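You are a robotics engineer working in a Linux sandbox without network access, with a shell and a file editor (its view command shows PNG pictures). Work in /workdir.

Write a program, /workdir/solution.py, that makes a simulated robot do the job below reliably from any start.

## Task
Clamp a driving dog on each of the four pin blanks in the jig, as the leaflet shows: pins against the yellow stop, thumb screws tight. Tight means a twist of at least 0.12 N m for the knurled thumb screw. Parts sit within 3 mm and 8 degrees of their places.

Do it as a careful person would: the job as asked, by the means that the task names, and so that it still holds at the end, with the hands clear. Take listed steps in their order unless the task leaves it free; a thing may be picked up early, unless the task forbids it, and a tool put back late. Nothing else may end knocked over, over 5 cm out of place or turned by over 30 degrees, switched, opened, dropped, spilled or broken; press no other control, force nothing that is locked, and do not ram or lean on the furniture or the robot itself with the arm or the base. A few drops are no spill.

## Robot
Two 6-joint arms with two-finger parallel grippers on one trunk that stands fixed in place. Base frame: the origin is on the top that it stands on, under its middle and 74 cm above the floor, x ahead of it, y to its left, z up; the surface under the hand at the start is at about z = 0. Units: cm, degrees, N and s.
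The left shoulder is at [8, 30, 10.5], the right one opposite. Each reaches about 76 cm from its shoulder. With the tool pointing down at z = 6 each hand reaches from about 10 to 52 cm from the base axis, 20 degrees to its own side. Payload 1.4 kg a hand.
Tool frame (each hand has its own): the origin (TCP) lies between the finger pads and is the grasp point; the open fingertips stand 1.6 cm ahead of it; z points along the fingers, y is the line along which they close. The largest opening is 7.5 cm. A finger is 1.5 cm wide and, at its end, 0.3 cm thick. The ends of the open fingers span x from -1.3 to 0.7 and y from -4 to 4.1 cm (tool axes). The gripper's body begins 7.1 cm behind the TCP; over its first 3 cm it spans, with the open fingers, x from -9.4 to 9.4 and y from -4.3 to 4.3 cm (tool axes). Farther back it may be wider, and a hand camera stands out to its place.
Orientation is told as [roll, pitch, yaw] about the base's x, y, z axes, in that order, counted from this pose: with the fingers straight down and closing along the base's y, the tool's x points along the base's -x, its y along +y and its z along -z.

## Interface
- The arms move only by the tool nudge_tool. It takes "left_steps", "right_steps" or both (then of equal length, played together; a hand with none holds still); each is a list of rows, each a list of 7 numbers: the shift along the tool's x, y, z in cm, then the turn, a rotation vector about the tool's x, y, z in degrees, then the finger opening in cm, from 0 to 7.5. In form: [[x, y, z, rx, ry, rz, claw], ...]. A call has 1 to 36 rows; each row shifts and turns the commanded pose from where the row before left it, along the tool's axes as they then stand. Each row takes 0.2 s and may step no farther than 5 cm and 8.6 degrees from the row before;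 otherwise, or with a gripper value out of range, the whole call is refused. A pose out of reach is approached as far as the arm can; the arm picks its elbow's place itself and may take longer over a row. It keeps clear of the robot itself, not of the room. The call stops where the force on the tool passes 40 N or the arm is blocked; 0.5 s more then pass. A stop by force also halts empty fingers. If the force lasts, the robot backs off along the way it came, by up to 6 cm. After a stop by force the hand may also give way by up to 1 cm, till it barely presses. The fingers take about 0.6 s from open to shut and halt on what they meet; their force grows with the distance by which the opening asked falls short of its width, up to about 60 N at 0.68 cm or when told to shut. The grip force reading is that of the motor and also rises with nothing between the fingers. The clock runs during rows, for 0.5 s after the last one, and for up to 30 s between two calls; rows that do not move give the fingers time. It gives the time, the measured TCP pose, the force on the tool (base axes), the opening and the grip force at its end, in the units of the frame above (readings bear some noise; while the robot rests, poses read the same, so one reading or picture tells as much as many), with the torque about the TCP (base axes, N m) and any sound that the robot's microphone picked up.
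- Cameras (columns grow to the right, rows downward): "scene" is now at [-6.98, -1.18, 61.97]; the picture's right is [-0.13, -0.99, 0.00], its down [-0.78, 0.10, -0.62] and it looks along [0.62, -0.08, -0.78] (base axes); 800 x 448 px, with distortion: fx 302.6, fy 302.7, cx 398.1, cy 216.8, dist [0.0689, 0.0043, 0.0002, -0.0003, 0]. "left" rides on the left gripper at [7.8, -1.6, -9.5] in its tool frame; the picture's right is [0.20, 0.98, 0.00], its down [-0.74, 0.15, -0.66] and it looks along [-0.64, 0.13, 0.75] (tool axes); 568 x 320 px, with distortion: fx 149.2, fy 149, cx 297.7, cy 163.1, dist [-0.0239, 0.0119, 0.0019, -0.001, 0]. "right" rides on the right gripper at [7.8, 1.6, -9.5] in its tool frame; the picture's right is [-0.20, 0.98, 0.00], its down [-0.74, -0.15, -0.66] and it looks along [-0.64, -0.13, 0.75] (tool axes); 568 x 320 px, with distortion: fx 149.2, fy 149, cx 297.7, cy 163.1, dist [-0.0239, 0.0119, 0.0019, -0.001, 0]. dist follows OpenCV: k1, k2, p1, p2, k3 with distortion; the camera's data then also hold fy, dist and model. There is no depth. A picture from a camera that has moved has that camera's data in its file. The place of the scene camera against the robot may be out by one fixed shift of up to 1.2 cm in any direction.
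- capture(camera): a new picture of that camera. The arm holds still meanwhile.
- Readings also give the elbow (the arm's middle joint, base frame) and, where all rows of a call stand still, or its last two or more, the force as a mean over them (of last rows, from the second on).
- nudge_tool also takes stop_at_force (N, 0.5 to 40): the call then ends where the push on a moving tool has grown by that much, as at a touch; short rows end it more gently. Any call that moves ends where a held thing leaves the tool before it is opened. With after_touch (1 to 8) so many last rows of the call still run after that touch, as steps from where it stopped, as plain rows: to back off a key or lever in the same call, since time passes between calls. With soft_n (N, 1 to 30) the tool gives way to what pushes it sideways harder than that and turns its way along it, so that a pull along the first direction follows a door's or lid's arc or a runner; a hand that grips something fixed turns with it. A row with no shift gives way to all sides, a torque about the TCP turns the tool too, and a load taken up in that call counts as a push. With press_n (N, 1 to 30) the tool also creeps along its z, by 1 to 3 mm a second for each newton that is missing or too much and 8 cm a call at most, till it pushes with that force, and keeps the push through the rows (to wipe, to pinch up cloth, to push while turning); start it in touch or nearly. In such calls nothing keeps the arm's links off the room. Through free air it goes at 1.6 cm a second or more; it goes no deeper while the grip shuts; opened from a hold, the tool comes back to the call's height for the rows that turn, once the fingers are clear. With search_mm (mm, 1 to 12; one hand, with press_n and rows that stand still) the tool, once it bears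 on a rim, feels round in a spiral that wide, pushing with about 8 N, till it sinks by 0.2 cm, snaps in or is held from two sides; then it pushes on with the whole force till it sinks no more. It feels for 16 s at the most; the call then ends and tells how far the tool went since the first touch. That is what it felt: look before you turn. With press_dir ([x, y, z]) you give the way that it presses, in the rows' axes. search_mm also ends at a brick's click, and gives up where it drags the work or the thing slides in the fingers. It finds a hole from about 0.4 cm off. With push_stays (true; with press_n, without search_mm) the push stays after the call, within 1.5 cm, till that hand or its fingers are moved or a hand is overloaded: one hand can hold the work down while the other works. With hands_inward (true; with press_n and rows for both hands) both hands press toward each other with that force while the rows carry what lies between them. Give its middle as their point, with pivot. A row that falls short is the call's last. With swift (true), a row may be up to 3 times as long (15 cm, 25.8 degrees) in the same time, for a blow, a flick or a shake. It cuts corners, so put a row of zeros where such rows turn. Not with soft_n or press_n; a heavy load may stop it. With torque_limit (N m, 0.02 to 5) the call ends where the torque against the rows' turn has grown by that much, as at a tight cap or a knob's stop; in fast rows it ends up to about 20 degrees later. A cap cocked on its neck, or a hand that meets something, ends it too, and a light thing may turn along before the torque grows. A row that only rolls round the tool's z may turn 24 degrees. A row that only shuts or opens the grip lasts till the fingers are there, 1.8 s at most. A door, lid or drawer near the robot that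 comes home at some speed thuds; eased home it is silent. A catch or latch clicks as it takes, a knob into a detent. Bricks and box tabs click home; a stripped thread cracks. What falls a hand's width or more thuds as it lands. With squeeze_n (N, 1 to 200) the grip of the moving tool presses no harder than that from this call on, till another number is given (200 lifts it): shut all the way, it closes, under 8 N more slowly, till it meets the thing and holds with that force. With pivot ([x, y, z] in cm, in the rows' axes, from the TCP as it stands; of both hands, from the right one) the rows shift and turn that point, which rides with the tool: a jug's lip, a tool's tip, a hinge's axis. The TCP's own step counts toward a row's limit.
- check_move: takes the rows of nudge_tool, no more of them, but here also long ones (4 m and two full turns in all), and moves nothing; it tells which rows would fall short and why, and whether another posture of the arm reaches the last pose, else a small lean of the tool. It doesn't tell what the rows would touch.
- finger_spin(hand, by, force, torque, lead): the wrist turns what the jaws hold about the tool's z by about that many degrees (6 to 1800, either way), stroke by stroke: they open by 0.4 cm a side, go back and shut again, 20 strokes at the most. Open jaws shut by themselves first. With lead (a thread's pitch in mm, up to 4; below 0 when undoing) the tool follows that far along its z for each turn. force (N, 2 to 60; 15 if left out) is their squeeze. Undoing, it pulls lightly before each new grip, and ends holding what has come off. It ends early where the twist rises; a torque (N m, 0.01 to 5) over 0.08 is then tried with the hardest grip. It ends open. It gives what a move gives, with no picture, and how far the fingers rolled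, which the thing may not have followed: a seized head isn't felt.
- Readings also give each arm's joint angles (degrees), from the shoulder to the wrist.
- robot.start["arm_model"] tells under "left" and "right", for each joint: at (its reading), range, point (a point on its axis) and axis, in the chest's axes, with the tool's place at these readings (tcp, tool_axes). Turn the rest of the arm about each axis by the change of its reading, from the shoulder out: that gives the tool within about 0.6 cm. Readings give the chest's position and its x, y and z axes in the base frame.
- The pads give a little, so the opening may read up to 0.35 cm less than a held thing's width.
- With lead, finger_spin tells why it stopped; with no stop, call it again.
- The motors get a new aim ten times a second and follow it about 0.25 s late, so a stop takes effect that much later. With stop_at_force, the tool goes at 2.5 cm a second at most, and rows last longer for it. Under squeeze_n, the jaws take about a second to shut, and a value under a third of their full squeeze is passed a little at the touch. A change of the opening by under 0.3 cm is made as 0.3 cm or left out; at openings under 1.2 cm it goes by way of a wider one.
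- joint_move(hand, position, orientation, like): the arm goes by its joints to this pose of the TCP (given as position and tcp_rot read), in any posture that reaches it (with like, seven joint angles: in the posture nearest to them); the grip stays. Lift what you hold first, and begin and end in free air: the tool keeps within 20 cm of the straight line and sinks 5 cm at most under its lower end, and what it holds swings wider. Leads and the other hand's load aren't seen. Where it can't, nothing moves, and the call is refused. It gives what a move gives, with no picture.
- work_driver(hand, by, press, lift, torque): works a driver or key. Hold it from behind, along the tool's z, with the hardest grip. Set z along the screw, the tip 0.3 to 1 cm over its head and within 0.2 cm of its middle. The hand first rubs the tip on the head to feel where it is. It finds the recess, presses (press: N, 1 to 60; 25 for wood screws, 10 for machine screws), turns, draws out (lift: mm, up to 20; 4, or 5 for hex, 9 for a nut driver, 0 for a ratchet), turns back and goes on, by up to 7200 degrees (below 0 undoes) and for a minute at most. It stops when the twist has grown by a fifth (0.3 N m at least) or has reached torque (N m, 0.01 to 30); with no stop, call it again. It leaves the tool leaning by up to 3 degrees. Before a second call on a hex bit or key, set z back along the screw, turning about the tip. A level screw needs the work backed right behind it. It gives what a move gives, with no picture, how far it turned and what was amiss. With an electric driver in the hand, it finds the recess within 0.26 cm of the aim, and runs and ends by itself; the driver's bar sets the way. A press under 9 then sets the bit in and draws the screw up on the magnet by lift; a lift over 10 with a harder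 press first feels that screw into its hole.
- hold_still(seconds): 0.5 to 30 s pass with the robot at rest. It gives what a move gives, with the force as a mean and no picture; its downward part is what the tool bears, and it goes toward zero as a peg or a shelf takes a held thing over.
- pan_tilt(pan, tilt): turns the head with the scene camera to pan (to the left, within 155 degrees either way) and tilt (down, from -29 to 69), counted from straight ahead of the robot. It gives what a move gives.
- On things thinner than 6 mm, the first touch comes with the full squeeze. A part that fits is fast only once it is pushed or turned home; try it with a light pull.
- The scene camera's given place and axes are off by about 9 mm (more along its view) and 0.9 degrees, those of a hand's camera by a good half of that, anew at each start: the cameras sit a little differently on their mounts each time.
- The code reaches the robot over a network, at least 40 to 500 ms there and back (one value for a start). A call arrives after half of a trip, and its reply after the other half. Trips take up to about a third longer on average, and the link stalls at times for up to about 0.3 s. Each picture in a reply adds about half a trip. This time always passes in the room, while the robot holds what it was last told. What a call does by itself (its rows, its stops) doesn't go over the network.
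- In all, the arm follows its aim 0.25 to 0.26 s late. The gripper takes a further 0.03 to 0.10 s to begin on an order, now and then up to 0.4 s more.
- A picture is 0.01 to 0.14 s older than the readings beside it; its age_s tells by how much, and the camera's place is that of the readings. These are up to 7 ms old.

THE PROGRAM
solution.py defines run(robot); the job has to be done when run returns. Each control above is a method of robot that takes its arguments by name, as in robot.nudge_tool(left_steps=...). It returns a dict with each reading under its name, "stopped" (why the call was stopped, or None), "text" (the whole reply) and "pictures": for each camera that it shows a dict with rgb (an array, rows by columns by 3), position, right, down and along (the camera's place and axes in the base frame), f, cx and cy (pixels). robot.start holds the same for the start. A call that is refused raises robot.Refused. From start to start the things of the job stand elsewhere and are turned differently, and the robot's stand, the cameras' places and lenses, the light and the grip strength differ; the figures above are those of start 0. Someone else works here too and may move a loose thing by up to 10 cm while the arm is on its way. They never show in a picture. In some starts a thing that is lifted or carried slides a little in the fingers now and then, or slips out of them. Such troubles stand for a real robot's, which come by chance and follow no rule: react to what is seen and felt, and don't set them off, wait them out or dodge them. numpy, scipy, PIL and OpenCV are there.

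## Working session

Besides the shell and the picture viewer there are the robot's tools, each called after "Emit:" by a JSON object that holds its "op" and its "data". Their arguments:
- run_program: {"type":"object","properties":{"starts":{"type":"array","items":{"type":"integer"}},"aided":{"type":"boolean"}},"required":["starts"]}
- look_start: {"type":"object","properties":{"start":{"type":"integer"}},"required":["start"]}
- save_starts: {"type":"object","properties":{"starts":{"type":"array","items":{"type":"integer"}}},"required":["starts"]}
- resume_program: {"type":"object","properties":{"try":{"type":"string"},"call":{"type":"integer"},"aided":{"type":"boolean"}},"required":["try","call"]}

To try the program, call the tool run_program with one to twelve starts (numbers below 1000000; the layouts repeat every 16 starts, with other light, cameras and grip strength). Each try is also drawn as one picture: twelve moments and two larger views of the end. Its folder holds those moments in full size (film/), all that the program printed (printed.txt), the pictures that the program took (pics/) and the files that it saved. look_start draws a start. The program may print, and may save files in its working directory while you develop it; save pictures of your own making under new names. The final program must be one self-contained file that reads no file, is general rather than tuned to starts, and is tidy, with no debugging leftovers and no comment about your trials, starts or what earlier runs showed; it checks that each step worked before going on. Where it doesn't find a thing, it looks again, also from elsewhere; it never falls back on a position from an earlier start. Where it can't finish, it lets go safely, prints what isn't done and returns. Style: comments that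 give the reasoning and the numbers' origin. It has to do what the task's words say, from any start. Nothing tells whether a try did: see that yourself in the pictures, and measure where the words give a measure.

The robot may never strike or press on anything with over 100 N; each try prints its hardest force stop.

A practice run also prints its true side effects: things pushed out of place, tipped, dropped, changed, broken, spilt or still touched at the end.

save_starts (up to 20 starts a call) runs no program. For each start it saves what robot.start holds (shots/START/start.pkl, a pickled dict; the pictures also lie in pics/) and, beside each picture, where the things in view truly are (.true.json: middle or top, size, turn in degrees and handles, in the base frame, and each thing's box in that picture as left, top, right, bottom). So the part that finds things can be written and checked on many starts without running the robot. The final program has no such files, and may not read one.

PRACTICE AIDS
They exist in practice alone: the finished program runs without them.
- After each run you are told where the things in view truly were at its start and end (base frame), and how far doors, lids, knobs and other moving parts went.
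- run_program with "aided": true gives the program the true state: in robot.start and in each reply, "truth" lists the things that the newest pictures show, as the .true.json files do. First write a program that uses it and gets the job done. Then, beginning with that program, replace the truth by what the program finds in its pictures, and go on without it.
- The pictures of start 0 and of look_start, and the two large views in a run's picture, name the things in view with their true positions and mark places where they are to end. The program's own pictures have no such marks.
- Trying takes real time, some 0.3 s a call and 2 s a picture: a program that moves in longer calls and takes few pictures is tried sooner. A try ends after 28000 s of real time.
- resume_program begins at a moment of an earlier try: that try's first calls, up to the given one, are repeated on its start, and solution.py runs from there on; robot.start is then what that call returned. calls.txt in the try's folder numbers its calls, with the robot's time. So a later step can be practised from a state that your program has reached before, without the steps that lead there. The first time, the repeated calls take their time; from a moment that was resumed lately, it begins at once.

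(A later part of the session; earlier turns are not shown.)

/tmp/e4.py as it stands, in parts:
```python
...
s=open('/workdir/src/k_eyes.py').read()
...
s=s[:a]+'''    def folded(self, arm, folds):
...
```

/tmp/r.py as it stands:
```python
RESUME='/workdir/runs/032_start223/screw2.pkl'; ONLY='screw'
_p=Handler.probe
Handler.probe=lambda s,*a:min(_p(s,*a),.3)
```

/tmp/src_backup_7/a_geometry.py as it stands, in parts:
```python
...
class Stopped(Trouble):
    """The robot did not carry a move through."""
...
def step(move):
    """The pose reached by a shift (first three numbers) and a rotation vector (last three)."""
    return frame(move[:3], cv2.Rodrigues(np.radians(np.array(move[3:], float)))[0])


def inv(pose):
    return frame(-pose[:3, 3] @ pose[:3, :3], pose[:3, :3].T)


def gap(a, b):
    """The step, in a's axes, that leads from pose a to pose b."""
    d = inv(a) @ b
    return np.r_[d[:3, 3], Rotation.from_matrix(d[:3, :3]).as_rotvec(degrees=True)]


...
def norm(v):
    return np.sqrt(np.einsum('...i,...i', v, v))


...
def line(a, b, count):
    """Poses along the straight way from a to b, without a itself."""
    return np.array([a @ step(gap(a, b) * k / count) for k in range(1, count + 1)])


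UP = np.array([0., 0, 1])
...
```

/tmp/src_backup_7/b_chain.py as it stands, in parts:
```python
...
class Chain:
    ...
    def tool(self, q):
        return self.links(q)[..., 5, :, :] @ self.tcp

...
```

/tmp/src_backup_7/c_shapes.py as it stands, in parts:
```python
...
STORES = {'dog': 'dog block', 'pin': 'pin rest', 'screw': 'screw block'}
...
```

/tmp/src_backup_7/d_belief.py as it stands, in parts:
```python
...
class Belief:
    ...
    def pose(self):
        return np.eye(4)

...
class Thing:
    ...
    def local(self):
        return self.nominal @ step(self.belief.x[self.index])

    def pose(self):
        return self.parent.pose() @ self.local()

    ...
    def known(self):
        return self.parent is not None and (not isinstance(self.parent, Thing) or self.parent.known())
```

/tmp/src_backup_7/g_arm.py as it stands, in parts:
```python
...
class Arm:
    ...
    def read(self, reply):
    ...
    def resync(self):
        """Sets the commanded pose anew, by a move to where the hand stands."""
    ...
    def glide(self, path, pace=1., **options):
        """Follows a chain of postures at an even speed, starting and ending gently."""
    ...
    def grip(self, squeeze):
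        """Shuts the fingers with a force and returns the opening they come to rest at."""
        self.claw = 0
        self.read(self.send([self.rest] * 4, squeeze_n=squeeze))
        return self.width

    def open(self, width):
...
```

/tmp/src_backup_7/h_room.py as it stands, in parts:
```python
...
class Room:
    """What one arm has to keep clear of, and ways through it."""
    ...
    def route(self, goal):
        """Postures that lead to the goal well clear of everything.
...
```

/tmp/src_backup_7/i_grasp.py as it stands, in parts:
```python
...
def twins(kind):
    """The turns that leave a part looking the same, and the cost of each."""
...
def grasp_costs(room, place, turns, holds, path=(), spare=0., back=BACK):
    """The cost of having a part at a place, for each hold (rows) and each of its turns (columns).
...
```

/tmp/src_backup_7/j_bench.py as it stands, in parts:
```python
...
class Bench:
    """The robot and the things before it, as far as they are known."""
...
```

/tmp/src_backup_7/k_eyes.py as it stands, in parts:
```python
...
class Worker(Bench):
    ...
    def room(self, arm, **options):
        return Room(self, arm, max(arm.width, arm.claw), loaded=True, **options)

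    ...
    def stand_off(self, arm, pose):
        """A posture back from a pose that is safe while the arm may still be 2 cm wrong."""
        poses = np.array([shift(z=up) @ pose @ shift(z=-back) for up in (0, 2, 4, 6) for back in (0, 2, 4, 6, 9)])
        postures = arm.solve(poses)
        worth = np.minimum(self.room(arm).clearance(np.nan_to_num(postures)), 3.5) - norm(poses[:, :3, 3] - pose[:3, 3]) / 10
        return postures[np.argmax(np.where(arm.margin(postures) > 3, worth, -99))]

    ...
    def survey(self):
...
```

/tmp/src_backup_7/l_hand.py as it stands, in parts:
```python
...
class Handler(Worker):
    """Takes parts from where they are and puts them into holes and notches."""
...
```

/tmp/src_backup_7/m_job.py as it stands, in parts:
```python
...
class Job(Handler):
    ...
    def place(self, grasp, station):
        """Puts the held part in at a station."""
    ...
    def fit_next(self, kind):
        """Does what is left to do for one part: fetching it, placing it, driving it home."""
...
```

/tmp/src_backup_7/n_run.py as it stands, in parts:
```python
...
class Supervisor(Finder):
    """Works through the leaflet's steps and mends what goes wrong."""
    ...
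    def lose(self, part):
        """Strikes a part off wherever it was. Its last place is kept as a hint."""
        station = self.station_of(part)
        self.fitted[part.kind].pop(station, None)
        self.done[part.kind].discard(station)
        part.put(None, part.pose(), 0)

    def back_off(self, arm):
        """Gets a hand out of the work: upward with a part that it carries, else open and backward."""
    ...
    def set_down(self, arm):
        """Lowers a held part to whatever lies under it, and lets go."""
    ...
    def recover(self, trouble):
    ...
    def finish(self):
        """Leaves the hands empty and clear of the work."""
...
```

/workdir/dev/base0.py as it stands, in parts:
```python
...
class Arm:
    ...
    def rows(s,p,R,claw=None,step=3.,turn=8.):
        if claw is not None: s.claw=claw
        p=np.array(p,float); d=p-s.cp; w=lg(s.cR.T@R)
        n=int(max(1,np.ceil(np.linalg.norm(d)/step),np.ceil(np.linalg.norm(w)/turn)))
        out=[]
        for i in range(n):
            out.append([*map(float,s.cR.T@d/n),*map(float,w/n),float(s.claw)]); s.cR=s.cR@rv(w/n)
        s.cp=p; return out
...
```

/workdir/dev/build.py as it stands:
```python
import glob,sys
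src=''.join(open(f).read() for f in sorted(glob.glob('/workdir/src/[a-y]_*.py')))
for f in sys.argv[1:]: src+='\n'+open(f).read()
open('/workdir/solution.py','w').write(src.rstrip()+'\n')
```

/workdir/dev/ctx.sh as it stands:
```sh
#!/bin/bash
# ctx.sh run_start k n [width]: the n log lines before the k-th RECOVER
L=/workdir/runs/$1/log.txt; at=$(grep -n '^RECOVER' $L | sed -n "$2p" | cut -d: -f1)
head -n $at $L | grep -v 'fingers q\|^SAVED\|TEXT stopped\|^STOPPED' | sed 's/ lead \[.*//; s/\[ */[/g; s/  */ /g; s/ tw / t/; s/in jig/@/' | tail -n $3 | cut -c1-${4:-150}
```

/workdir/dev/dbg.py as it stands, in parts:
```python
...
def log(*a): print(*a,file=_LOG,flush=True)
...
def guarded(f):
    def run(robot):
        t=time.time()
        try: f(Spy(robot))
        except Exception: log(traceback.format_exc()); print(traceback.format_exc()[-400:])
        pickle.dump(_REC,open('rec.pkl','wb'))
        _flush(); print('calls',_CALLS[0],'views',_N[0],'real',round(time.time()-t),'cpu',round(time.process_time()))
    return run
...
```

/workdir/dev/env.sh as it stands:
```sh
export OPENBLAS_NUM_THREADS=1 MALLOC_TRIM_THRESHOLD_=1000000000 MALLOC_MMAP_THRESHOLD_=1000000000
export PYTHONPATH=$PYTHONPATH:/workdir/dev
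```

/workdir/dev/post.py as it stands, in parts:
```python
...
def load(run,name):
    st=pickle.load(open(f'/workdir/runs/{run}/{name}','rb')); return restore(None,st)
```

```bash
cd /workdir; cat > dev/x12.py <<'EOF'
# drop test: one station; each kind is dropped once; a part that is not recovered is given up
def run(robot):
    global STATIONS
    t0=time.time()
    job=Supervisor(robot); job.survey(); job.survey=lambda:None
    rng=np.random.default_rng(int(abs(robot.start['left_position'][0]*100+robot.start['right_position'][1]*1e4)))
    STATIONS=(STATIONS[rng.integers(4)],)
    count={k:0 for k in STORES}; dropped={}
    bring=Handler.bring
    view0=Bench.view
    def vw(s,arm=None,picture=None):
        v=view0(s,arm,picture)
        if _CUR.get('kind') or _HUNT:
            key={'dog':'driving dog','pin':'pin blank','screw':'thumb screw'}[_HUNT[0]]
            for t in robot.last.get('truth',[]):
                if key in t.get('name',''):
                    m=np.array(t.get('middle',t.get('top')))
                    if not any(p.known() and p is not _HUNT[1] and norm(p.pose()[:2,3]-m[:2])<1.3 for p in s.parts[_HUNT[0]]): log('   TRUTH',{k:v for k,v in t.items() if k!='name'})
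        return v
    Bench.view=vw
    def br(s,grasp,home,seat,way):
        kind=grasp.part.kind; arm=grasp.arm; part=grasp.part
        if kind in KINDS and not count[kind]:
            count[kind]=1; place=home.pose()@seat
            turns=[(t@inv(grasp.twin),c) for t,c in twins(kind)]
            cost=grasp_costs(Room(job,arm,grasp.opening),place,turns,inv(part.local())[None],place@way,-.2)
            path=job.room(arm).route(job.stand_off(arm,place@way[0]@turns[cost.argmin()][0]@inv(part.local())))
            share=rng.choice([.1,.25,.45,.7,1]); rec=[]
            class Stop(Exception): pass
            def grab(c,**k): rec.extend(c); raise Stop
            arm.send=grab
            try: arm.glide(path)
            except Stop: pass
            del arm.send
            k=max(int(share*(len(rec)-2)),2); rows=[]
            for n,aim in enumerate(arm.chain.tool(np.array(rec[:k+1]))):
                for p in line(arm.aim,aim,int(max(norm(gap(arm.aim,aim).reshape(2,3))/(4.95,8.4)))+1):
                    row=np.rint(gap(arm.aim,p)*np.repeat((100,10),3))/np.repeat((100,10),3)
                    rows.append([*row.tolist(),0. if n<k-1 else grasp.opening+1]); arm.aim=arm.aim@step(row)
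            r=robot.nudge_tool(**{arm.side+'_steps':rows[:36]}); arm.read(r); arm.resync(); arm.grip(35)
            log('DROP',kind,share,part.pose()[:3,3]); dropped[kind]=part; _HUNT[:]=kind,part; raise Stopped('dev drop')
        return bring(s,grasp,home,seat,way)
    Handler.bring=br
    for kind in STORES:
        trouble=None; job.failures=0; c0=time.process_time(); notes=[]; gave=False; _HUNT[:]=[]
        for _ in range(12):
            try:
                if trouble: job.recover(trouble)
                if kind in dropped and not gave and (job.failures>TRIES or time.process_time()-c0>CPU):
                    p=dropped[kind]; gave=True; notes.append('GAVE UP'); log('GAVE UP')
                    for a in job.arms:
                        if a.held: job.set_down(a); job.back_off(a)
                    job.lose(p); job.parts[kind].remove(p); job.failures=0; _HUNT[:]=[]
                    if kind==KINDS[-1]: break
                job.fit_next(kind); notes.append('ok'); break
            except (Trouble,robot.Refused,np.linalg.LinAlgError) as e:
                notes.append(str(e)[:45]); trouble=e; job.failures+=1
        print(kind,round(time.process_time()-c0),'s:',' | '.join(notes[1:]))
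        if notes[-1]!='ok' or kind==KINDS[-1]: break
    job.finish()
_HUNT=[]
run=guarded(run)
EOF
echo "KINDS=['dog','pin','screw']; TRIES=3; CPU=240" > /tmp/r.py; . dev/env.sh; python dev/build.py dev/dbg.py /tmp/r.py dev/x12.py; ls shots | head -3; python - <<'EOF'
import json,glob
f=glob.glob('/workdir/shots/*/pics/*scene.true.json')[0]; d=json.load(open(f)); print(d[:3] if isinstance(d,list) else {k:(v[:3] if isinstance(v,list) else v) for k,v in d.items()})
EOF
```

```text
0
1
10
{'time_s': 0.0, 'things': [{'name': 'tailed driving dog', 'centre': [23.4, -60.8, 3.7], 'size': [3.1, 1.4, 6.5], 'yaw': -73.0, 'tilt': 0, 'foot_top_z': [0.4, 6.9], 'box': [454, 134, 464, 148]}, {'name': 'plain pin blank', 'centre': [22.0, -0.7, 2.6], 'size': [1.2, 15.0, 1.2], 'yaw': -97.0, 'tilt': 0, 'foot_top_z': [2.0, 3.2], 'box': [260, 266, 298, 328]}, {'name': 'tailed driving dog', 'centre': [25.3, -66.9, 3.7], 'size': [3.1, 1.4, 6.5], 'yaw': -73.0, 'tilt': 0, 'foot_top_z': [0.4, 6.9], 'box': [462, 121, 472, 135]}]}
```

```bash
cd /workdir; python - <<'EOF'
s=open('dev/x12.py').read()
s=s.replace("if _CUR.get('kind') or _HUNT:","if _HUNT:")
s=s.replace("for t in robot.last.get('truth',[]):","tr=robot.last.get('truth',[]); tr=tr['things'] if isinstance(tr,dict) else tr\n            for t in tr:")
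s=s.replace("m=np.array(t.get('middle',t.get('top')))","m=np.array(t['centre'])")
open('dev/x12.py','w').write(s)
EOF
. dev/env.sh; python dev/build.py dev/dbg.py /tmp/r.py dev/x12.py; python -c "import ast;ast.parse(open('solution.py').read())"
```

```text
(no output)
```

Emit:
{"op": "run_program", "data": {"starts": [304,305,306,307,308,309,310,311], "aided": true}}

```text
start 304: the program ran to its end; ended at 879 s after 317 calls; force stops 0; side effects: none; picture: runs/035_start304/film.png
truly, at the start (base frame, cm): tailed driving dog middle [20.6, -3.4, 3.7], turned -176.0 degrees; plain pin blank middle [79.5, 10.1, 2.6], turned -148.0 degrees; tailed driving dog middle [14.2, -3.9, 3.7], turned -176.0 degrees; plain pin blank middle [76.0, 7.8, 2.6], turned -148.0 degrees; tailed driving dog middle [21.0, -9.8, 3.7], turned -176.0 degrees; plain pin blank middle [72.4, 5.6, 2.6], turned -148.0 degrees; tailed driving dog middle [14.6, -10.3, 3.7], turned -176.0 degrees; plain pin blank middle [68.9, 3.3, 2.6], turned -148.0 degrees; knurled thumb screw middle [27.3, 15.3, 1.8], turned 152.0 degrees; knurled thumb screw middle [22.7, 17.7, 1.8], turned 152.0 degrees; knurled thumb screw middle [24.9, 10.7, 1.8], turned 152.0 degrees; knurled thumb screw middle [20.3, 13.1, 1.8], turned 152.0 degrees; screw block middle [23.8, 14.2, 0.9], turned 152.0 degrees; leaflet middle [64.5, -29.4, 13.3], turned -159.0 degrees; dog block middle [17.6, -6.8, 1.4], turned -176.0 degrees; pin rest middle [74.2, 6.7, 1.4], turned -148.0 degrees
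truly, at the end (base frame, cm): tailed driving dog middle [20.6, -3.4, 3.7], turned -176.0 degrees; plain pin blank middle [79.5, 10.1, 2.6], turned -148.0 degrees; tailed driving dog middle [14.2, -3.9, 3.7], turned -176.0 degrees; plain pin blank middle [76.0, 7.8, 2.6], turned -148.0 degrees; tailed driving dog middle [46.5, -5.4, 4.3], turned 2.0 degrees; plain pin blank middle [72.4, 5.6, 2.6], turned -148.0 degrees; tailed driving dog middle [14.6, -10.3, 3.7], turned -176.0 degrees; plain pin blank middle [46.5, 0.0, 5.6], turned 180.0 degrees; knurled thumb screw middle [27.3, 15.3, 1.8], turned 152.0 degrees; knurled thumb screw middle [22.7, 17.7, 1.8], turned 152.0 degrees; knurled thumb screw middle [46.5, -5.4, 7.6], turned -50.0 degrees; knurled thumb screw middle [20.3, 13.1, 1.8], turned 152.0 degrees; dog block middle [17.6, -6.9, 1.4], turned -176.0 degrees; screw block middle [23.8, 14.2, 0.9], turned 152.0 degrees; leaflet middle [64.5, -29.4, 13.3], turned -159.0 degrees
dog 118 s: ok
pin 122 s: ok
screw 74 s: the screw has slipped out | ok
calls 317 views 87 real 1617 cpu 324

start 305: the program ran to its end; ended at 1194 s after 401 calls; force stops 0; side effects: none; picture: runs/035_start305/film.png
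truly, at the start (base frame, cm): tailed driving dog middle [34.8, -43.9, 3.7], turned -92.0 degrees; plain pin blank middle [27.8, 26.2, 2.6], turned -83.0 degrees; tailed driving dog middle [34.5, -50.3, 3.7], turned -92.0 degrees; plain pin blank middle [28.3, 22.0, 2.6], turned -83.0 degrees; tailed driving dog middle [41.2, -44.2, 3.7], turned -92.0 degrees; plain pin blank middle [28.8, 17.9, 2.6], turned -83.0 degrees; tailed driving dog middle [40.9, -50.6, 3.7], turned -92.0 degrees; plain pin blank middle [29.3, 13.7, 2.6], turned -83.0 degrees; knurled thumb screw middle [23.0, -39.0, 1.8], turned -92.0 degrees; knurled thumb screw middle [22.8, -44.2, 1.8], turned -92.0 degrees; knurled thumb screw middle [28.2, -39.2, 1.8], turned -92.0 degrees; knurled thumb screw middle [28.0, -44.4, 1.8], turned -92.0 degrees; pin rest middle [28.6, 19.9, 1.4], turned -83.0 degrees; screw block middle [25.5, -41.7, 0.9], turned -92.0 degrees; dog block middle [37.8, -47.3, 1.4], turned -92.0 degrees; brown crate middle [67.0, 35.5, 5.2], turned -87.0 degrees
truly, at the end (base frame, cm): tailed driving dog middle [15.9, -6.0, 0.7], turned -136.0 degrees; plain pin blank middle [27.9, 25.7, 2.6], turned -83.0 degrees; tailed driving dog middle [35.4, -13.5, 4.3], turned 90.0 degrees; plain pin blank middle [30.0, -13.5, 5.6], turned -90.0 degrees; tailed driving dog middle [41.2, -44.2, 3.7], turned -93.0 degrees; plain pin blank middle [28.9, 17.4, 2.6], turned -83.0 degrees; tailed driving dog middle [40.9, -50.6, 3.7], turned -93.0 degrees; plain pin blank middle [29.4, 13.2, 2.6], turned -83.0 degrees; knurled thumb screw middle [23.0, -39.0, 1.8], turned -93.0 degrees; knurled thumb screw middle [22.8, -44.2, 1.8], turned -93.0 degrees; knurled thumb screw middle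 [28.2, -39.2, 1.8], turned -93.0 degrees; knurled thumb screw middle [35.4, -13.5, 7.6], turned -55.0 degrees; pin rest middle [28.7, 19.5, 1.4], turned -83.0 degrees; leaflet middle [54.8, -8.1, 13.3], turned -83.0 degrees; screw block middle [25.5, -41.7, 0.9], turned -93.0 degrees
dog 270 s: left arm: stopped in row 8 (left hand): the h | no arm can bring a dog to an open station | GAVE UP | ok
pin 128 s: ok
screw 69 s: ok
calls 401 views 121 real 2147 cpu 480

start 306: the program ran to its end; ended at 743 s after 242 calls; force stops 0; side effects: none; picture: runs/035_start306/film.png
truly, at the start (base frame, cm): tailed driving dog middle [16.3, -5.4, 3.7], turned -170.0 degrees; plain pin blank middle [79.9, 6.8, 2.6], turned -149.0 degrees; tailed driving dog middle [10.0, -6.5, 3.7], turned -170.0 degrees; plain pin blank middle [76.3, 4.6, 2.6], turned -149.0 degrees; tailed driving dog middle [17.3, -11.7, 3.7], turned -170.0 degrees; plain pin blank middle [72.7, 2.4, 2.6], turned -149.0 degrees; tailed driving dog middle [11.0, -12.8, 3.7], turned -170.0 degrees; plain pin blank middle [69.2, 0.2, 2.6], turned -149.0 degrees; knurled thumb screw middle [31.7, 19.3, 1.8], turned -163.0 degrees; knurled thumb screw middle [26.7, 17.7, 1.8], turned -163.0 degrees; knurled thumb screw middle [33.2, 14.3, 1.8], turned -163.0 degrees; knurled thumb screw middle [28.3, 12.8, 1.8], turned -163.0 degrees; screw block middle [30.0, 16.0, 0.9], turned -163.0 degrees; dog block middle [13.6, -9.1, 1.4], turned -170.0 degrees; pin rest middle [74.5, 3.5, 1.4], turned -149.0 degrees
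truly, at the end (base frame, cm): tailed driving dog middle [16.3, -5.4, 3.7], turned -170.0 degrees; plain pin blank middle [79.8, 6.7, 2.6], turned -149.0 degrees; tailed driving dog middle [10.0, -6.5, 3.7], turned -170.0 degrees; plain pin blank middle [76.2, 4.5, 2.6], turned -149.0 degrees; tailed driving dog middle [32.5, -5.4, 4.3], turned -180.0 degrees; plain pin blank middle [72.6, 2.4, 2.6], turned -149.0 degrees; tailed driving dog middle [11.0, -12.8, 3.7], turned -170.0 degrees; plain pin blank middle [32.5, 0.0, 5.6], turned 180.0 degrees; knurled thumb screw middle [31.7, 19.3, 1.8], turned -163.0 degrees; knurled thumb screw middle [26.7, 17.7, 1.8], turned -163.0 degrees; knurled thumb screw middle [32.1, 10.3, 1.4], turned -61.0 degrees; knurled thumb screw middle [28.3, 12.8, 1.8], turned -163.0 degrees; dog block middle [13.6, -9.1, 1.4], turned -170.0 degrees; screw block middle [30.0, 16.0, 0.9], turned -163.0 degrees
dog 134 s: ok
pin 113 s: ok
screw 113 s: the screw is not seen where it should be | the screw is not seen where it should be | the screw is not seen where it should be | GAVE UP
calls 242 views 80 real 1587 cpu 373

start 307: the program ran to its end; ended at 966 s after 266 calls; force stops 0; side effects: none; picture: runs/035_start307/film.png
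truly, at the start (base frame, cm): tailed driving dog middle [23.4, -60.8, 3.7], turned -73.0 degrees; plain pin blank middle [22.0, -0.7, 2.6], turned -97.0 degrees; tailed driving dog middle [25.3, -66.9, 3.7], turned -73.0 degrees; plain pin blank middle [21.4, -4.8, 2.6], turned -97.0 degrees; tailed driving dog middle [29.5, -58.9, 3.7], turned -73.0 degrees; plain pin blank middle [20.9, -9.0, 2.6], turned -97.0 degrees; tailed driving dog middle [31.4, -65.0, 3.7], turned -73.0 degrees; plain pin blank middle [20.4, -13.2, 2.6], turned -97.0 degrees; knurled thumb screw middle [2.2, -53.4, 1.8], turned -99.0 degrees; knurled thumb screw middle [1.4, -58.5, 1.8], turned -99.0 degrees; knurled thumb screw middle [7.3, -54.2, 1.8], turned -99.0 degrees; knurled thumb screw middle [6.5, -59.3, 1.8], turned -99.0 degrees; leaflet middle [49.2, -47.6, 13.3], turned -92.0 degrees; brown crate middle [57.0, 15.5, 5.2], turned -87.0 degrees; pin rest middle [21.2, -6.9, 1.4], turned -97.0 degrees; dog block middle [27.4, -62.9, 1.4], turned -73.0 degrees
truly, at the end (base frame, cm): tailed driving dog middle [25.4, -33.5, 4.3], turned -90.0 degrees; plain pin blank middle [20.0, -33.5, 5.6], turned -90.0 degrees; tailed driving dog middle [25.3, -66.9, 3.7], turned -73.0 degrees; plain pin blank middle [21.4, -4.8, 2.6], turned -97.0 degrees; tailed driving dog middle [29.5, -58.9, 3.7], turned -73.0 degrees; plain pin blank middle [20.9, -9.0, 2.6], turned -97.0 degrees; plain pin blank middle [21.6, -13.2, 2.6], turned 83.0 degrees; knurled thumb screw middle [2.2, -53.4, 1.8], turned -99.0 degrees; knurled thumb screw middle [1.4, -58.5, 1.8], turned -99.0 degrees; knurled thumb screw middle [23.4, -40.5, 6.0], turned 145.0 degrees; knurled thumb screw middle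 [6.5, -59.3, 1.8], turned -99.0 degrees; brown crate middle [57.0, 15.5, 5.2], turned -87.0 degrees; dog block middle [27.4, -62.9, 1.4], turned -73.0 degrees; leaflet middle [54.0, -48.4, 13.3], turned -97.0 degrees; screw block middle [4.4, -56.4, 0.9], turned -99.0 degrees; pin rest middle [21.2, -6.9, 1.4], turned -97.0 degrees
dog 120 s: ok
pin 176 s: that is out of reach of the right arm | ok
 "solution.py", line 2584, in run
    job.lose(p); job.parts[kind].remove(p); job.failures=0; _HUNT[:]=[]
    ~~~~~~~~^^^
  File "solution.py", line 2299, in lose
    part.put(None, part.pose(), 0)
                   ~~~~~~~~~^^
  File "solution.py", line 485, in pose
    return self.parent.pose() @ self.local()
           ^^^^^^^^^^^^^^^^
AttributeError: 'NoneType' object has no attribute 'pose'

calls 266 views 96 real 2043 cpu 645

start 308: the program ran to its end; ended at 1092 s after 386 calls; force stops 0; side effects: none; picture: runs/035_start308/film.png
truly, at the start (base frame, cm): tailed driving dog middle [33.3, -41.8, 3.7], turned -67.0 degrees; plain pin blank middle [31.5, 31.6, 2.6], turned -73.0 degrees; tailed driving dog middle [35.8, -47.7, 3.7], turned -67.0 degrees; plain pin blank middle [32.8, 27.6, 2.6], turned -73.0 degrees; tailed driving dog middle [39.2, -39.4, 3.7], turned -67.0 degrees; plain pin blank middle [34.0, 23.6, 2.6], turned -73.0 degrees; tailed driving dog middle [41.7, -45.3, 3.7], turned -67.0 degrees; plain pin blank middle [35.2, 19.6, 2.6], turned -73.0 degrees; knurled thumb screw middle [19.1, -38.8, 1.8], turned -80.0 degrees; knurled thumb screw middle [20.0, -43.9, 1.8], turned -80.0 degrees; knurled thumb screw middle [24.2, -37.9, 1.8], turned -80.0 degrees; knurled thumb screw middle [25.1, -43.0, 1.8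], turned -80.0 degrees; pin rest middle [33.4, 25.6, 1.4], turned -73.0 degrees; screw block middle [22.1, -40.9, 0.9], turned -80.0 degrees; dog block middle [37.5, -43.5, 1.4], turned -67.0 degrees; brown crate middle [67.0, 35.5, 5.2], turned -87.0 degrees
truly, at the end (base frame, cm): tailed driving dog middle [35.3, -43.9, 4.1], turned -33.0 degrees; plain pin blank middle [31.5, 31.7, 2.6], turned -73.0 degrees; tailed driving dog middle [35.4, -13.5, 4.3], turned 88.0 degrees; plain pin blank middle [30.0, -13.5, 5.6], turned -90.0 degrees; tailed driving dog middle [39.2, -39.4, 3.7], turned -67.0 degrees; plain pin blank middle [34.0, 23.7, 2.6], turned -73.0 degrees; tailed driving dog middle [41.7, -45.3, 3.7], turned -67.0 degrees; plain pin blank middle [35.2, 19.7, 2.6], turned -73.0 degrees; knurled thumb screw middle [19.1, -38.8, 1.8], turned -80.0 degrees; knurled thumb screw middle [20.0, -43.9, 1.8], turned -80.0 degrees; knurled thumb screw middle [24.2, -37.9, 1.8], turned -80.0 degrees; knurled thumb screw middle [35.4, -13.5, 7.6], turned -66.0 degrees; screw block middle [22.1, -40.9, 0.9], turned -80.0 degrees; dog block middle [37.5, -43.5, 1.4], turned -67.0 degrees; pin rest middle [33.3, 25.7, 1.4], turned -73.0 degrees; leaflet middle [56.3, -13.4, 13.3], turned -91.0 degrees
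dog 140 s: the dog is not where the fingers shut, to 1.3 | the dog is not where the fingers shut, to 1.3 | the dog is not where the fingers shut, to 1.3 | GAVE UP | ok
pin 127 s: ok
screw 122 s: ok
calls 386 views 112 real 1977 cpu 400

start 309: the program ran to its end; ended at 1369 s after 485 calls; force stops 0; side effects: none; picture: runs/035_start309/film.png
truly, at the start (base frame, cm): tailed driving dog middle [33.0, -37.4, 3.7], turned -95.0 degrees; plain pin blank middle [33.8, 30.2, 2.6], turned -82.0 degrees; tailed driving dog middle [32.5, -43.8, 3.7], turned -95.0 degrees; plain pin blank middle [34.4, 26.0, 2.6], turned -82.0 degrees; tailed driving dog middle [39.4, -38.0, 3.7], turned -95.0 degrees; plain pin blank middle [34.9, 21.8, 2.6], turned -82.0 degrees; tailed driving dog middle [38.9, -44.3, 3.7], turned -95.0 degrees; plain pin blank middle [35.5, 17.7, 2.6], turned -82.0 degrees; knurled thumb screw middle [18.5, -41.2, 1.8], turned -73.0 degrees; knurled thumb screw middle [20.0, -46.2, 1.8], turned -73.0 degrees; knurled thumb screw middle [23.5, -39.8, 1.8], turned -73.0 degrees; knurled thumb screw middle [25.0, -44.7, 1.8], turned -73.0 degrees; pin rest middle [34.7, 23.9, 1.4], turned -82.0 degrees; screw block middle [21.8, -43.0, 0.9], turned -73.0 degrees; dog block middle [36.0, -40.9, 1.4], turned -95.0 degrees; brown crate middle [67.0, 35.5, 5.2], turned -87.0 degrees
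truly, at the end (base frame, cm): plain pin blank middle [33.8, 30.2, 2.6], turned -82.0 degrees; tailed driving dog middle [35.4, -27.5, 4.3], turned -92.0 degrees; plain pin blank middle [34.4, 26.0, 2.6], turned -82.0 degrees; tailed driving dog middle [39.5, -38.0, 3.7], turned -95.0 degrees; plain pin blank middle [34.9, 21.8, 2.6], turned -82.0 degrees; tailed driving dog middle [38.9, -44.3, 3.7], turned -95.0 degrees; plain pin blank middle [30.0, -27.5, 5.6], turned -90.0 degrees; knurled thumb screw middle [18.5, -41.2, 1.8], turned -74.0 degrees; knurled thumb screw middle [20.0, -46.2, 1.8], turned -74.0 degrees; knurled thumb screw middle [23.5, -39.8, 1.8], turned -74.0 degrees; knurled thumb screw middle [35.4, -27.5, 7.6], turned -22.0 degrees; screw block middle [21.8, -43.0, 0.9], turned -74.0 degrees; dog block middle [36.0, -40.9, 1.4], turned -95.0 degrees; pin rest middle [34.7, 23.9, 1.4], turned -82.0 degrees
dog 339 s: no arm can bring a dog to an open station | no arm can bring a dog to an open station | no arm can bring a dog to an open station | GAVE UP | right arm: stopped in row 7 (right hand): the | ok
pin 137 s: ok
screw 81 s: ok
calls 485 views 153 real 2241 cpu 565

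start 310: the program ran to its end; ended at 1195 s after 369 calls; force stops 0; side effects: none; picture: runs/035_start310/film.png
truly, at the start (base frame, cm): tailed driving dog middle [35.5, -58.8, 3.7], turned -89.0 degrees; plain pin blank middle [36.9, -3.7, 2.6], turned -115.0 degrees; tailed driving dog middle [35.6, -65.2, 3.7], turned -89.0 degrees; plain pin blank middle [35.1, -7.5, 2.6], turned -115.0 degrees; tailed driving dog middle [41.9, -58.7, 3.7], turned -89.0 degrees; plain pin blank middle [33.3, -11.3, 2.6], turned -115.0 degrees; tailed driving dog middle [42.0, -65.1, 3.7], turned -89.0 degrees; plain pin blank middle [31.6, -15.1, 2.6], turned -115.0 degrees; knurled thumb screw middle [22.6, -59.5, 1.8], turned -77.0 degrees; knurled thumb screw middle [23.7, -64.6, 1.8], turned -77.0 degrees; knurled thumb screw middle [27.6, -58.4, 1.8], turned -77.0 degrees; knurled thumb screw middle [28.8, -63.4, 1.8], turned -77.0 degrees; leaflet middle [57.2, -32.0, 13.3], turned -87.0 degrees; pin rest middle [34.2, -9.4, 1.4], turned -115.0 degrees; brown crate middle [67.0, 15.5, 5.2], turned -87.0 degrees; dog block middle [38.8, -62.0, 1.4], turned -89.0 degrees
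truly, at the end (base frame, cm): tailed driving dog middle [45.8, -28.7, 0.7], turned -179.0 degrees; plain pin blank middle [36.9, -3.7, 2.6], turned -115.0 degrees; tailed driving dog middle [35.4, -26.5, 4.3], turned 88.0 degrees; plain pin blank middle [35.1, -7.5, 2.6], turned -115.0 degrees; plain pin blank middle [33.3, -11.3, 2.6], turned -115.0 degrees; plain pin blank middle [30.0, -26.5, 5.6], turned -90.0 degrees; knurled thumb screw middle [35.4, -26.5, 7.6], turned 70.0 degrees; knurled thumb screw middle [27.6, -58.3, 1.8], turned -77.0 degrees; pin rest middle [34.2, -9.4, 1.4], turned -115.0 degrees; leaflet middle [57.3, -32.1, 13.3], turned -88.0 degrees
dog 196 s: the dog lies where no hand gets at it | the dog lies where no hand gets at it | the dog lies where no hand gets at it | GAVE UP | ok
pin 136 s: ok
screw 261 s: the screw is not seen where it should be | ok
calls 369 views 116 real 2157 cpu 607

start 311: the program ran to its end; ended at 373 s after 141 calls; force stops 0; side effects: none; picture: runs/035_start311/film.png
truly, at the start (base frame, cm): tailed driving dog middle [33.4, -40.0, 3.7], turned -75.0 degrees; plain pin blank middle [35.0, 27.9, 2.6], turned -123.0 degrees; tailed driving dog middle [35.0, -46.2, 3.7], turned -75.0 degrees; plain pin blank middle [32.7, 24.4, 2.6], turned -123.0 degrees; tailed driving dog middle [39.6, -38.4, 3.7], turned -75.0 degrees; plain pin blank middle [30.5, 20.8, 2.6], turned -123.0 degrees; tailed driving dog middle [41.2, -44.6, 3.7], turned -75.0 degrees; plain pin blank middle [28.2, 17.3, 2.6], turned -123.0 degrees; knurled thumb screw middle [15.6, -40.5, 1.8], turned -73.0 degrees; knurled thumb screw middle [17.0, -45.4, 1.8], turned -73.0 degrees; knurled thumb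 screw middle [20.5, -39.0, 1.8], turned -73.0 degrees; knurled thumb screw middle [22.0, -44.0, 1.8], turned -73.0 degrees; pin rest middle [31.6, 22.6, 1.4], turned -123.0 degrees; screw block middle [18.8, -42.2, 0.9], turned -73.0 degrees; dog block middle [37.3, -42.3, 1.4], turned -75.0 degrees; brown crate middle [67.0, 35.5, 5.2], turned -87.0 degrees
truly, at the end (base frame, cm): tailed driving dog middle [35.4, -20.5, 4.3], turned 90.0 degrees; plain pin blank middle [35.0, 27.9, 2.6], turned -123.0 degrees; tailed driving dog middle [35.0, -46.3, 3.7], turned -75.0 degrees; plain pin blank middle [32.7, 24.4, 2.6], turned -123.0 degrees; tailed driving dog middle [39.6, -38.4, 3.7], turned -75.0 degrees; plain pin blank middle [30.5, 20.8, 2.6], turned -123.0 degrees; tailed driving dog middle [41.2, -44.6, 3.7], turned -75.0 degrees; plain pin blank middle [28.2, 17.3, 2.6], turned -123.0 degrees; knurled thumb screw middle [15.6, -40.5, 1.8], turned -73.0 degrees; knurled thumb screw middle [17.0, -45.4, 1.8], turned -73.0 degrees; knurled thumb screw middle [20.5, -39.0, 1.8], turned -73.0 degrees; knurled thumb screw middle [22.0, -44.0, 1.8], turned -73.0 degrees; pin rest middle [31.6, 22.6, 1.4], turned -123.0 degrees
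dog 172 s: ok
pin 13 s: left arm: out of reach | left arm: out of reach | left arm: out of reach | left arm: out of reach | left arm: out of reach | left arm: out of reach | left arm: out of reach | left arm: out of reach | left arm: out of reach | left arm: out of reach | left arm: out of reach
calls 141 views 36 real 877 cpu 198
```

```bash
cd /workdir; grep -v 'fingers q\|^SAVED' runs/035_start311/log.txt | sed 's/ lead \[.*//; s/\[ */[/g; s/  */ /g' | awk '/^DROP pin/{f=1} f' | head -40 | cut -c1-330;  grep -v 'fingers q\|^SAVED' runs/035_start311/log.txt | sed 's/ lead \[.*//; s/\[ */[/g; s/  */ /g' | tail -32 | cut -c1-330
```

```text
 TEXT left hand out of reach, approached as far as the arm can: row 1 (row 1: the arm would meet the other arm; short by 0.5 cm and 0.0 degrees)
 resync
RECOVER left arm: out of reach ['recover', 'back_off', 'straight', 'glide', 'move', 'send']
 TEXT left hand out of reach, approached as far as the arm can: row 1 (row 1: the arm would meet the other arm; short by 0.6 cm and 0.0 degrees)
 resync
RECOVER left arm: out of reach ['recover', 'back_off', 'straight', 'glide', 'move', 'send']
 TEXT left hand out of reach, approached as far as the arm can: row 1 (row 1: the arm would meet the other arm; short by 0.6 cm and 0.0 degrees)
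 resync
RECOVER left arm: out of reach ['recover', 'back_off', 'straight', 'glide', 'move', 'send']
 TEXT left hand out of reach, approached as far as the arm can: row 1 (row 1: the arm would meet the other arm; short by 0.6 cm and 0.0 degrees)
 resync
RECOVER left arm: out of reach ['recover', 'back_off', 'straight', 'glide', 'move', 'send']
 TEXT left hand out of reach, approached as far as the arm can: row 1 (row 1: the arm would meet the other arm; short by 0.6 cm and 0.0 degrees)
 resync
RECOVER left arm: out of reach ['recover', 'back_off', 'straight', 'glide', 'move', 'send']
 TEXT left hand out of reach, approached as far as the arm can: row 1 (row 1: the arm would meet the other arm; short by 0.6 cm and 0.0 degrees)
 resync
RECOVER left arm: out of reach ['recover', 'back_off', 'straight', 'glide', 'move', 'send']
 TEXT left hand out of reach, approached as far as the arm can: row 1 (row 1: the arm would meet the other arm; short by 0.6 cm and 0.0 degrees)
 resync
RECOVER left arm: out of reach ['recover', 'back_off', 'straight', 'glide', 'move', 'send']
 TEXT left hand out of reach, approached as far as the arm can: row 1 (row 1: the arm would meet the other arm; short by 0.7 cm and 0.0 degrees)
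 resync
RECOVER left arm: out of reach ['recover', 'back_off', 'straight', 'glide', 'move', 'send']
 TEXT left hand out of reach, approached as far as the arm can: row 1 (row 1: the arm would meet the other arm; short by 0.7 cm and 0.0 degrees)
 resync
 TEXT left hand out of reach, approached as far as the arm can: row 1 (row 1: the arm would meet the other arm; short by 0.8 cm and 0.0 degrees)
 resync
 TEXT left hand out of reach, approached as far as the arm can: row 1 (row 1: the arm would meet the other arm; short by 0.7 cm and 0.0 degrees)
 resync
 move right n=5 short [-0.04 -0.25 0.52 0.05 -0.04 -0.09] q [67.8 33.1 56.8 70.2 85.3 -81.4] tw -0.03 w 2.2
 move right n=8 short [0.14 -0.11 0.24 -0.12 0.2 0.13] q [67.1 33. 46.9 80.4 84.9 -82.1] tw 0.0 w 2.2
```

```bash
cd /workdir; bash dev/ctx.sh 035_start311 2 30 260; grep -n -E '^(DROP|PLAN|HUNT|FOUND|STOPOVER|RECOVER)' runs/035_start311/log.txt | cut -c1-200 | head -12
```

```text
 move left n=1 short [-0. -0. 0. -0.54 0.07 -0. ] q [74.6 55.1 43.2 51.8 147.7 63. ] t-0.01 w 3.11
 move left n=1 short [0. 0. -0. 0.03 0.02 -0. ] q [74.6 55. 43.2 51.3 147.8 63. ] t-0.01 w 3.11
 trim left 0.003
-- view 33 left call 98 [33.42 -20.39 9.06]
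 TRUTH {'centre': [35.1, -20.5, 7.4], 'size': [3.1, 1.4, 6.5], 'yaw': 90.0, 'tilt': 1, 'foot_top_z': [4.1, 10.7]}
 jig q=0.83 n=1108 s=0.7 moved [0.01 0.01 -0.01 0.02 0. 0.02] z 0.01
 dog q=0.77 n=73 s=0.2 moved [-0.02 -0. -0. -0.03 -0.11 0.02] @ [-0.04 -3.53 8.81] [57.3 -0.1 0.17]
 trim left 0.016
 move left n=5 short [-0. -0.37 -0. 0. -0. -0. ] q [74.6 56.6 43.3 50.7 148.4 63.1] t0.0 w 3.11
-- view 34 left call 100 [33.56 -20.45 7.81]
 TRUTH {'centre': [35.3, -20.5, 6.1], 'size': [3.1, 1.4, 6.5], 'yaw': 90.0, 'tilt': 2, 'foot_top_z': [2.8, 9.4]}
 jig q=0.79 n=603 s=1.1 moved [0.01 -0.02 0.08 0.16 -0.07 -0.15] z 0.01
 ENTER depth 1.13
 move left n=11 short [0. 0.31 0.27 0.06 -0.23 -0.14] q [74.6 54.5 50.2 44.4 148. 63.4] t-0.02 w 3.11
 resync
 move left n=5 short [-0.03 0.32 0.77 0.31 -0.4 0.31] q [79. 53.6 45. 55.9 150.2 70.7] t-0.02 w 4.51
-- view 35 left call 106 [29.63 -20.65 9.34]
 TRUTH {'centre': [35.4, -20.5, 4.3], 'size': [3.1, 1.4, 6.5], 'yaw': 90.0, 'tilt': 0, 'foot_top_z': [1.0, 7.5]}
 jig q=0.84 n=1158 s=3.5 moved [-0.04 -0.05 -0.07 -0.04 0.08 -0.04] z 0.01
 dog q=0.83 n=47 s=0.9 moved [0.01 -0.03 0. 0.2 0.04 0.58] @ [0.01 -3.53 5.64] [57.3 0.58 -0.04]
PLAN pin 0 -> -3.5 right w=1.2 hold [0.57 0.3 0.93] z [0.05 0.33 -0.94]
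 move left n=15 short [0.05 0.58 0.27 -0.17 -0.19 -0.01] q [81.3 -16.1 95.7 70.8 89.7 3.7] t0.09 w 4.51
 resync
 move right n=29 short [0.01 0.72 -0.56 0.45 0.54 0.05] q [68.2 32.3 60.9 65.9 85.1 -81.2] t-0.01 w 2.2
-- view 36 right call 111 [26.1 13.99 13.7 ]
 pin rest q=0.66 n=768 s=4.0 moved [-0.19 -0.2 -0.05 -0.09 0.23 -0.02] z -0.01
 pin q=0.81 n=97 s=0.3 moved [-0.08 0. 0. 0. -0. 0.07] z 2.59
 TEXT right hand out of reach, approached as far as the arm can: row 2 (row 2: the arm would meet the other arm; short by 1.8 cm and 0.0 degrees)
 resync
RECOVER right arm: out of reach ['fit_next', 'fit_next', 'fetch', 'take', 'reach', 'go', 'glide', 'move', 'send']
20:PLAN dog 3 -> -3.5 right w=1.38 hold [-0.  -0.2  1.2] z [ 0. -0. -1.]
45:DROP dog 0.7 [ 35.79 -26.05  15.08]
46:RECOVER dev drop ['fit_next', 'fit_next', 'place', 'insert', 'br']
49:HUNT dog [ 35.79 -26.05  15.08]
104:FOUND dog [ 32.53 -34.69   0.71] tilt 100.0
105:STOPOVER right w 3.4 z [-0.02  0.17 -0.99] -> [16.35  3.42  0.69] [1. 0. 0.]
178:PLAN dog 3 -> -3.5 left w=3.4 hold [-1.38  0.    0.22] z [-0.49 -0.04 -0.87]
292:PLAN pin 0 -> -3.5 right w=1.2 hold [0.57 0.3  0.93] z [ 0.05  0.33 -0.94]
302:RECOVER right arm: out of reach ['fit_next', 'fit_next', 'fetch', 'take', 'reach', 'go', 'glide', 'move', 'send']
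306:RECOVER left arm: out of reach ['recover', 'back_off', 'straight', 'glide', 'move', 'send']
310:RECOVER left arm: out of reach ['recover', 'back_off', 'straight', 'glide', 'move', 'send']
314:RECOVER left arm: out of reach ['recover', 'back_off', 'straight', 'glide', 'move', 'send']
```

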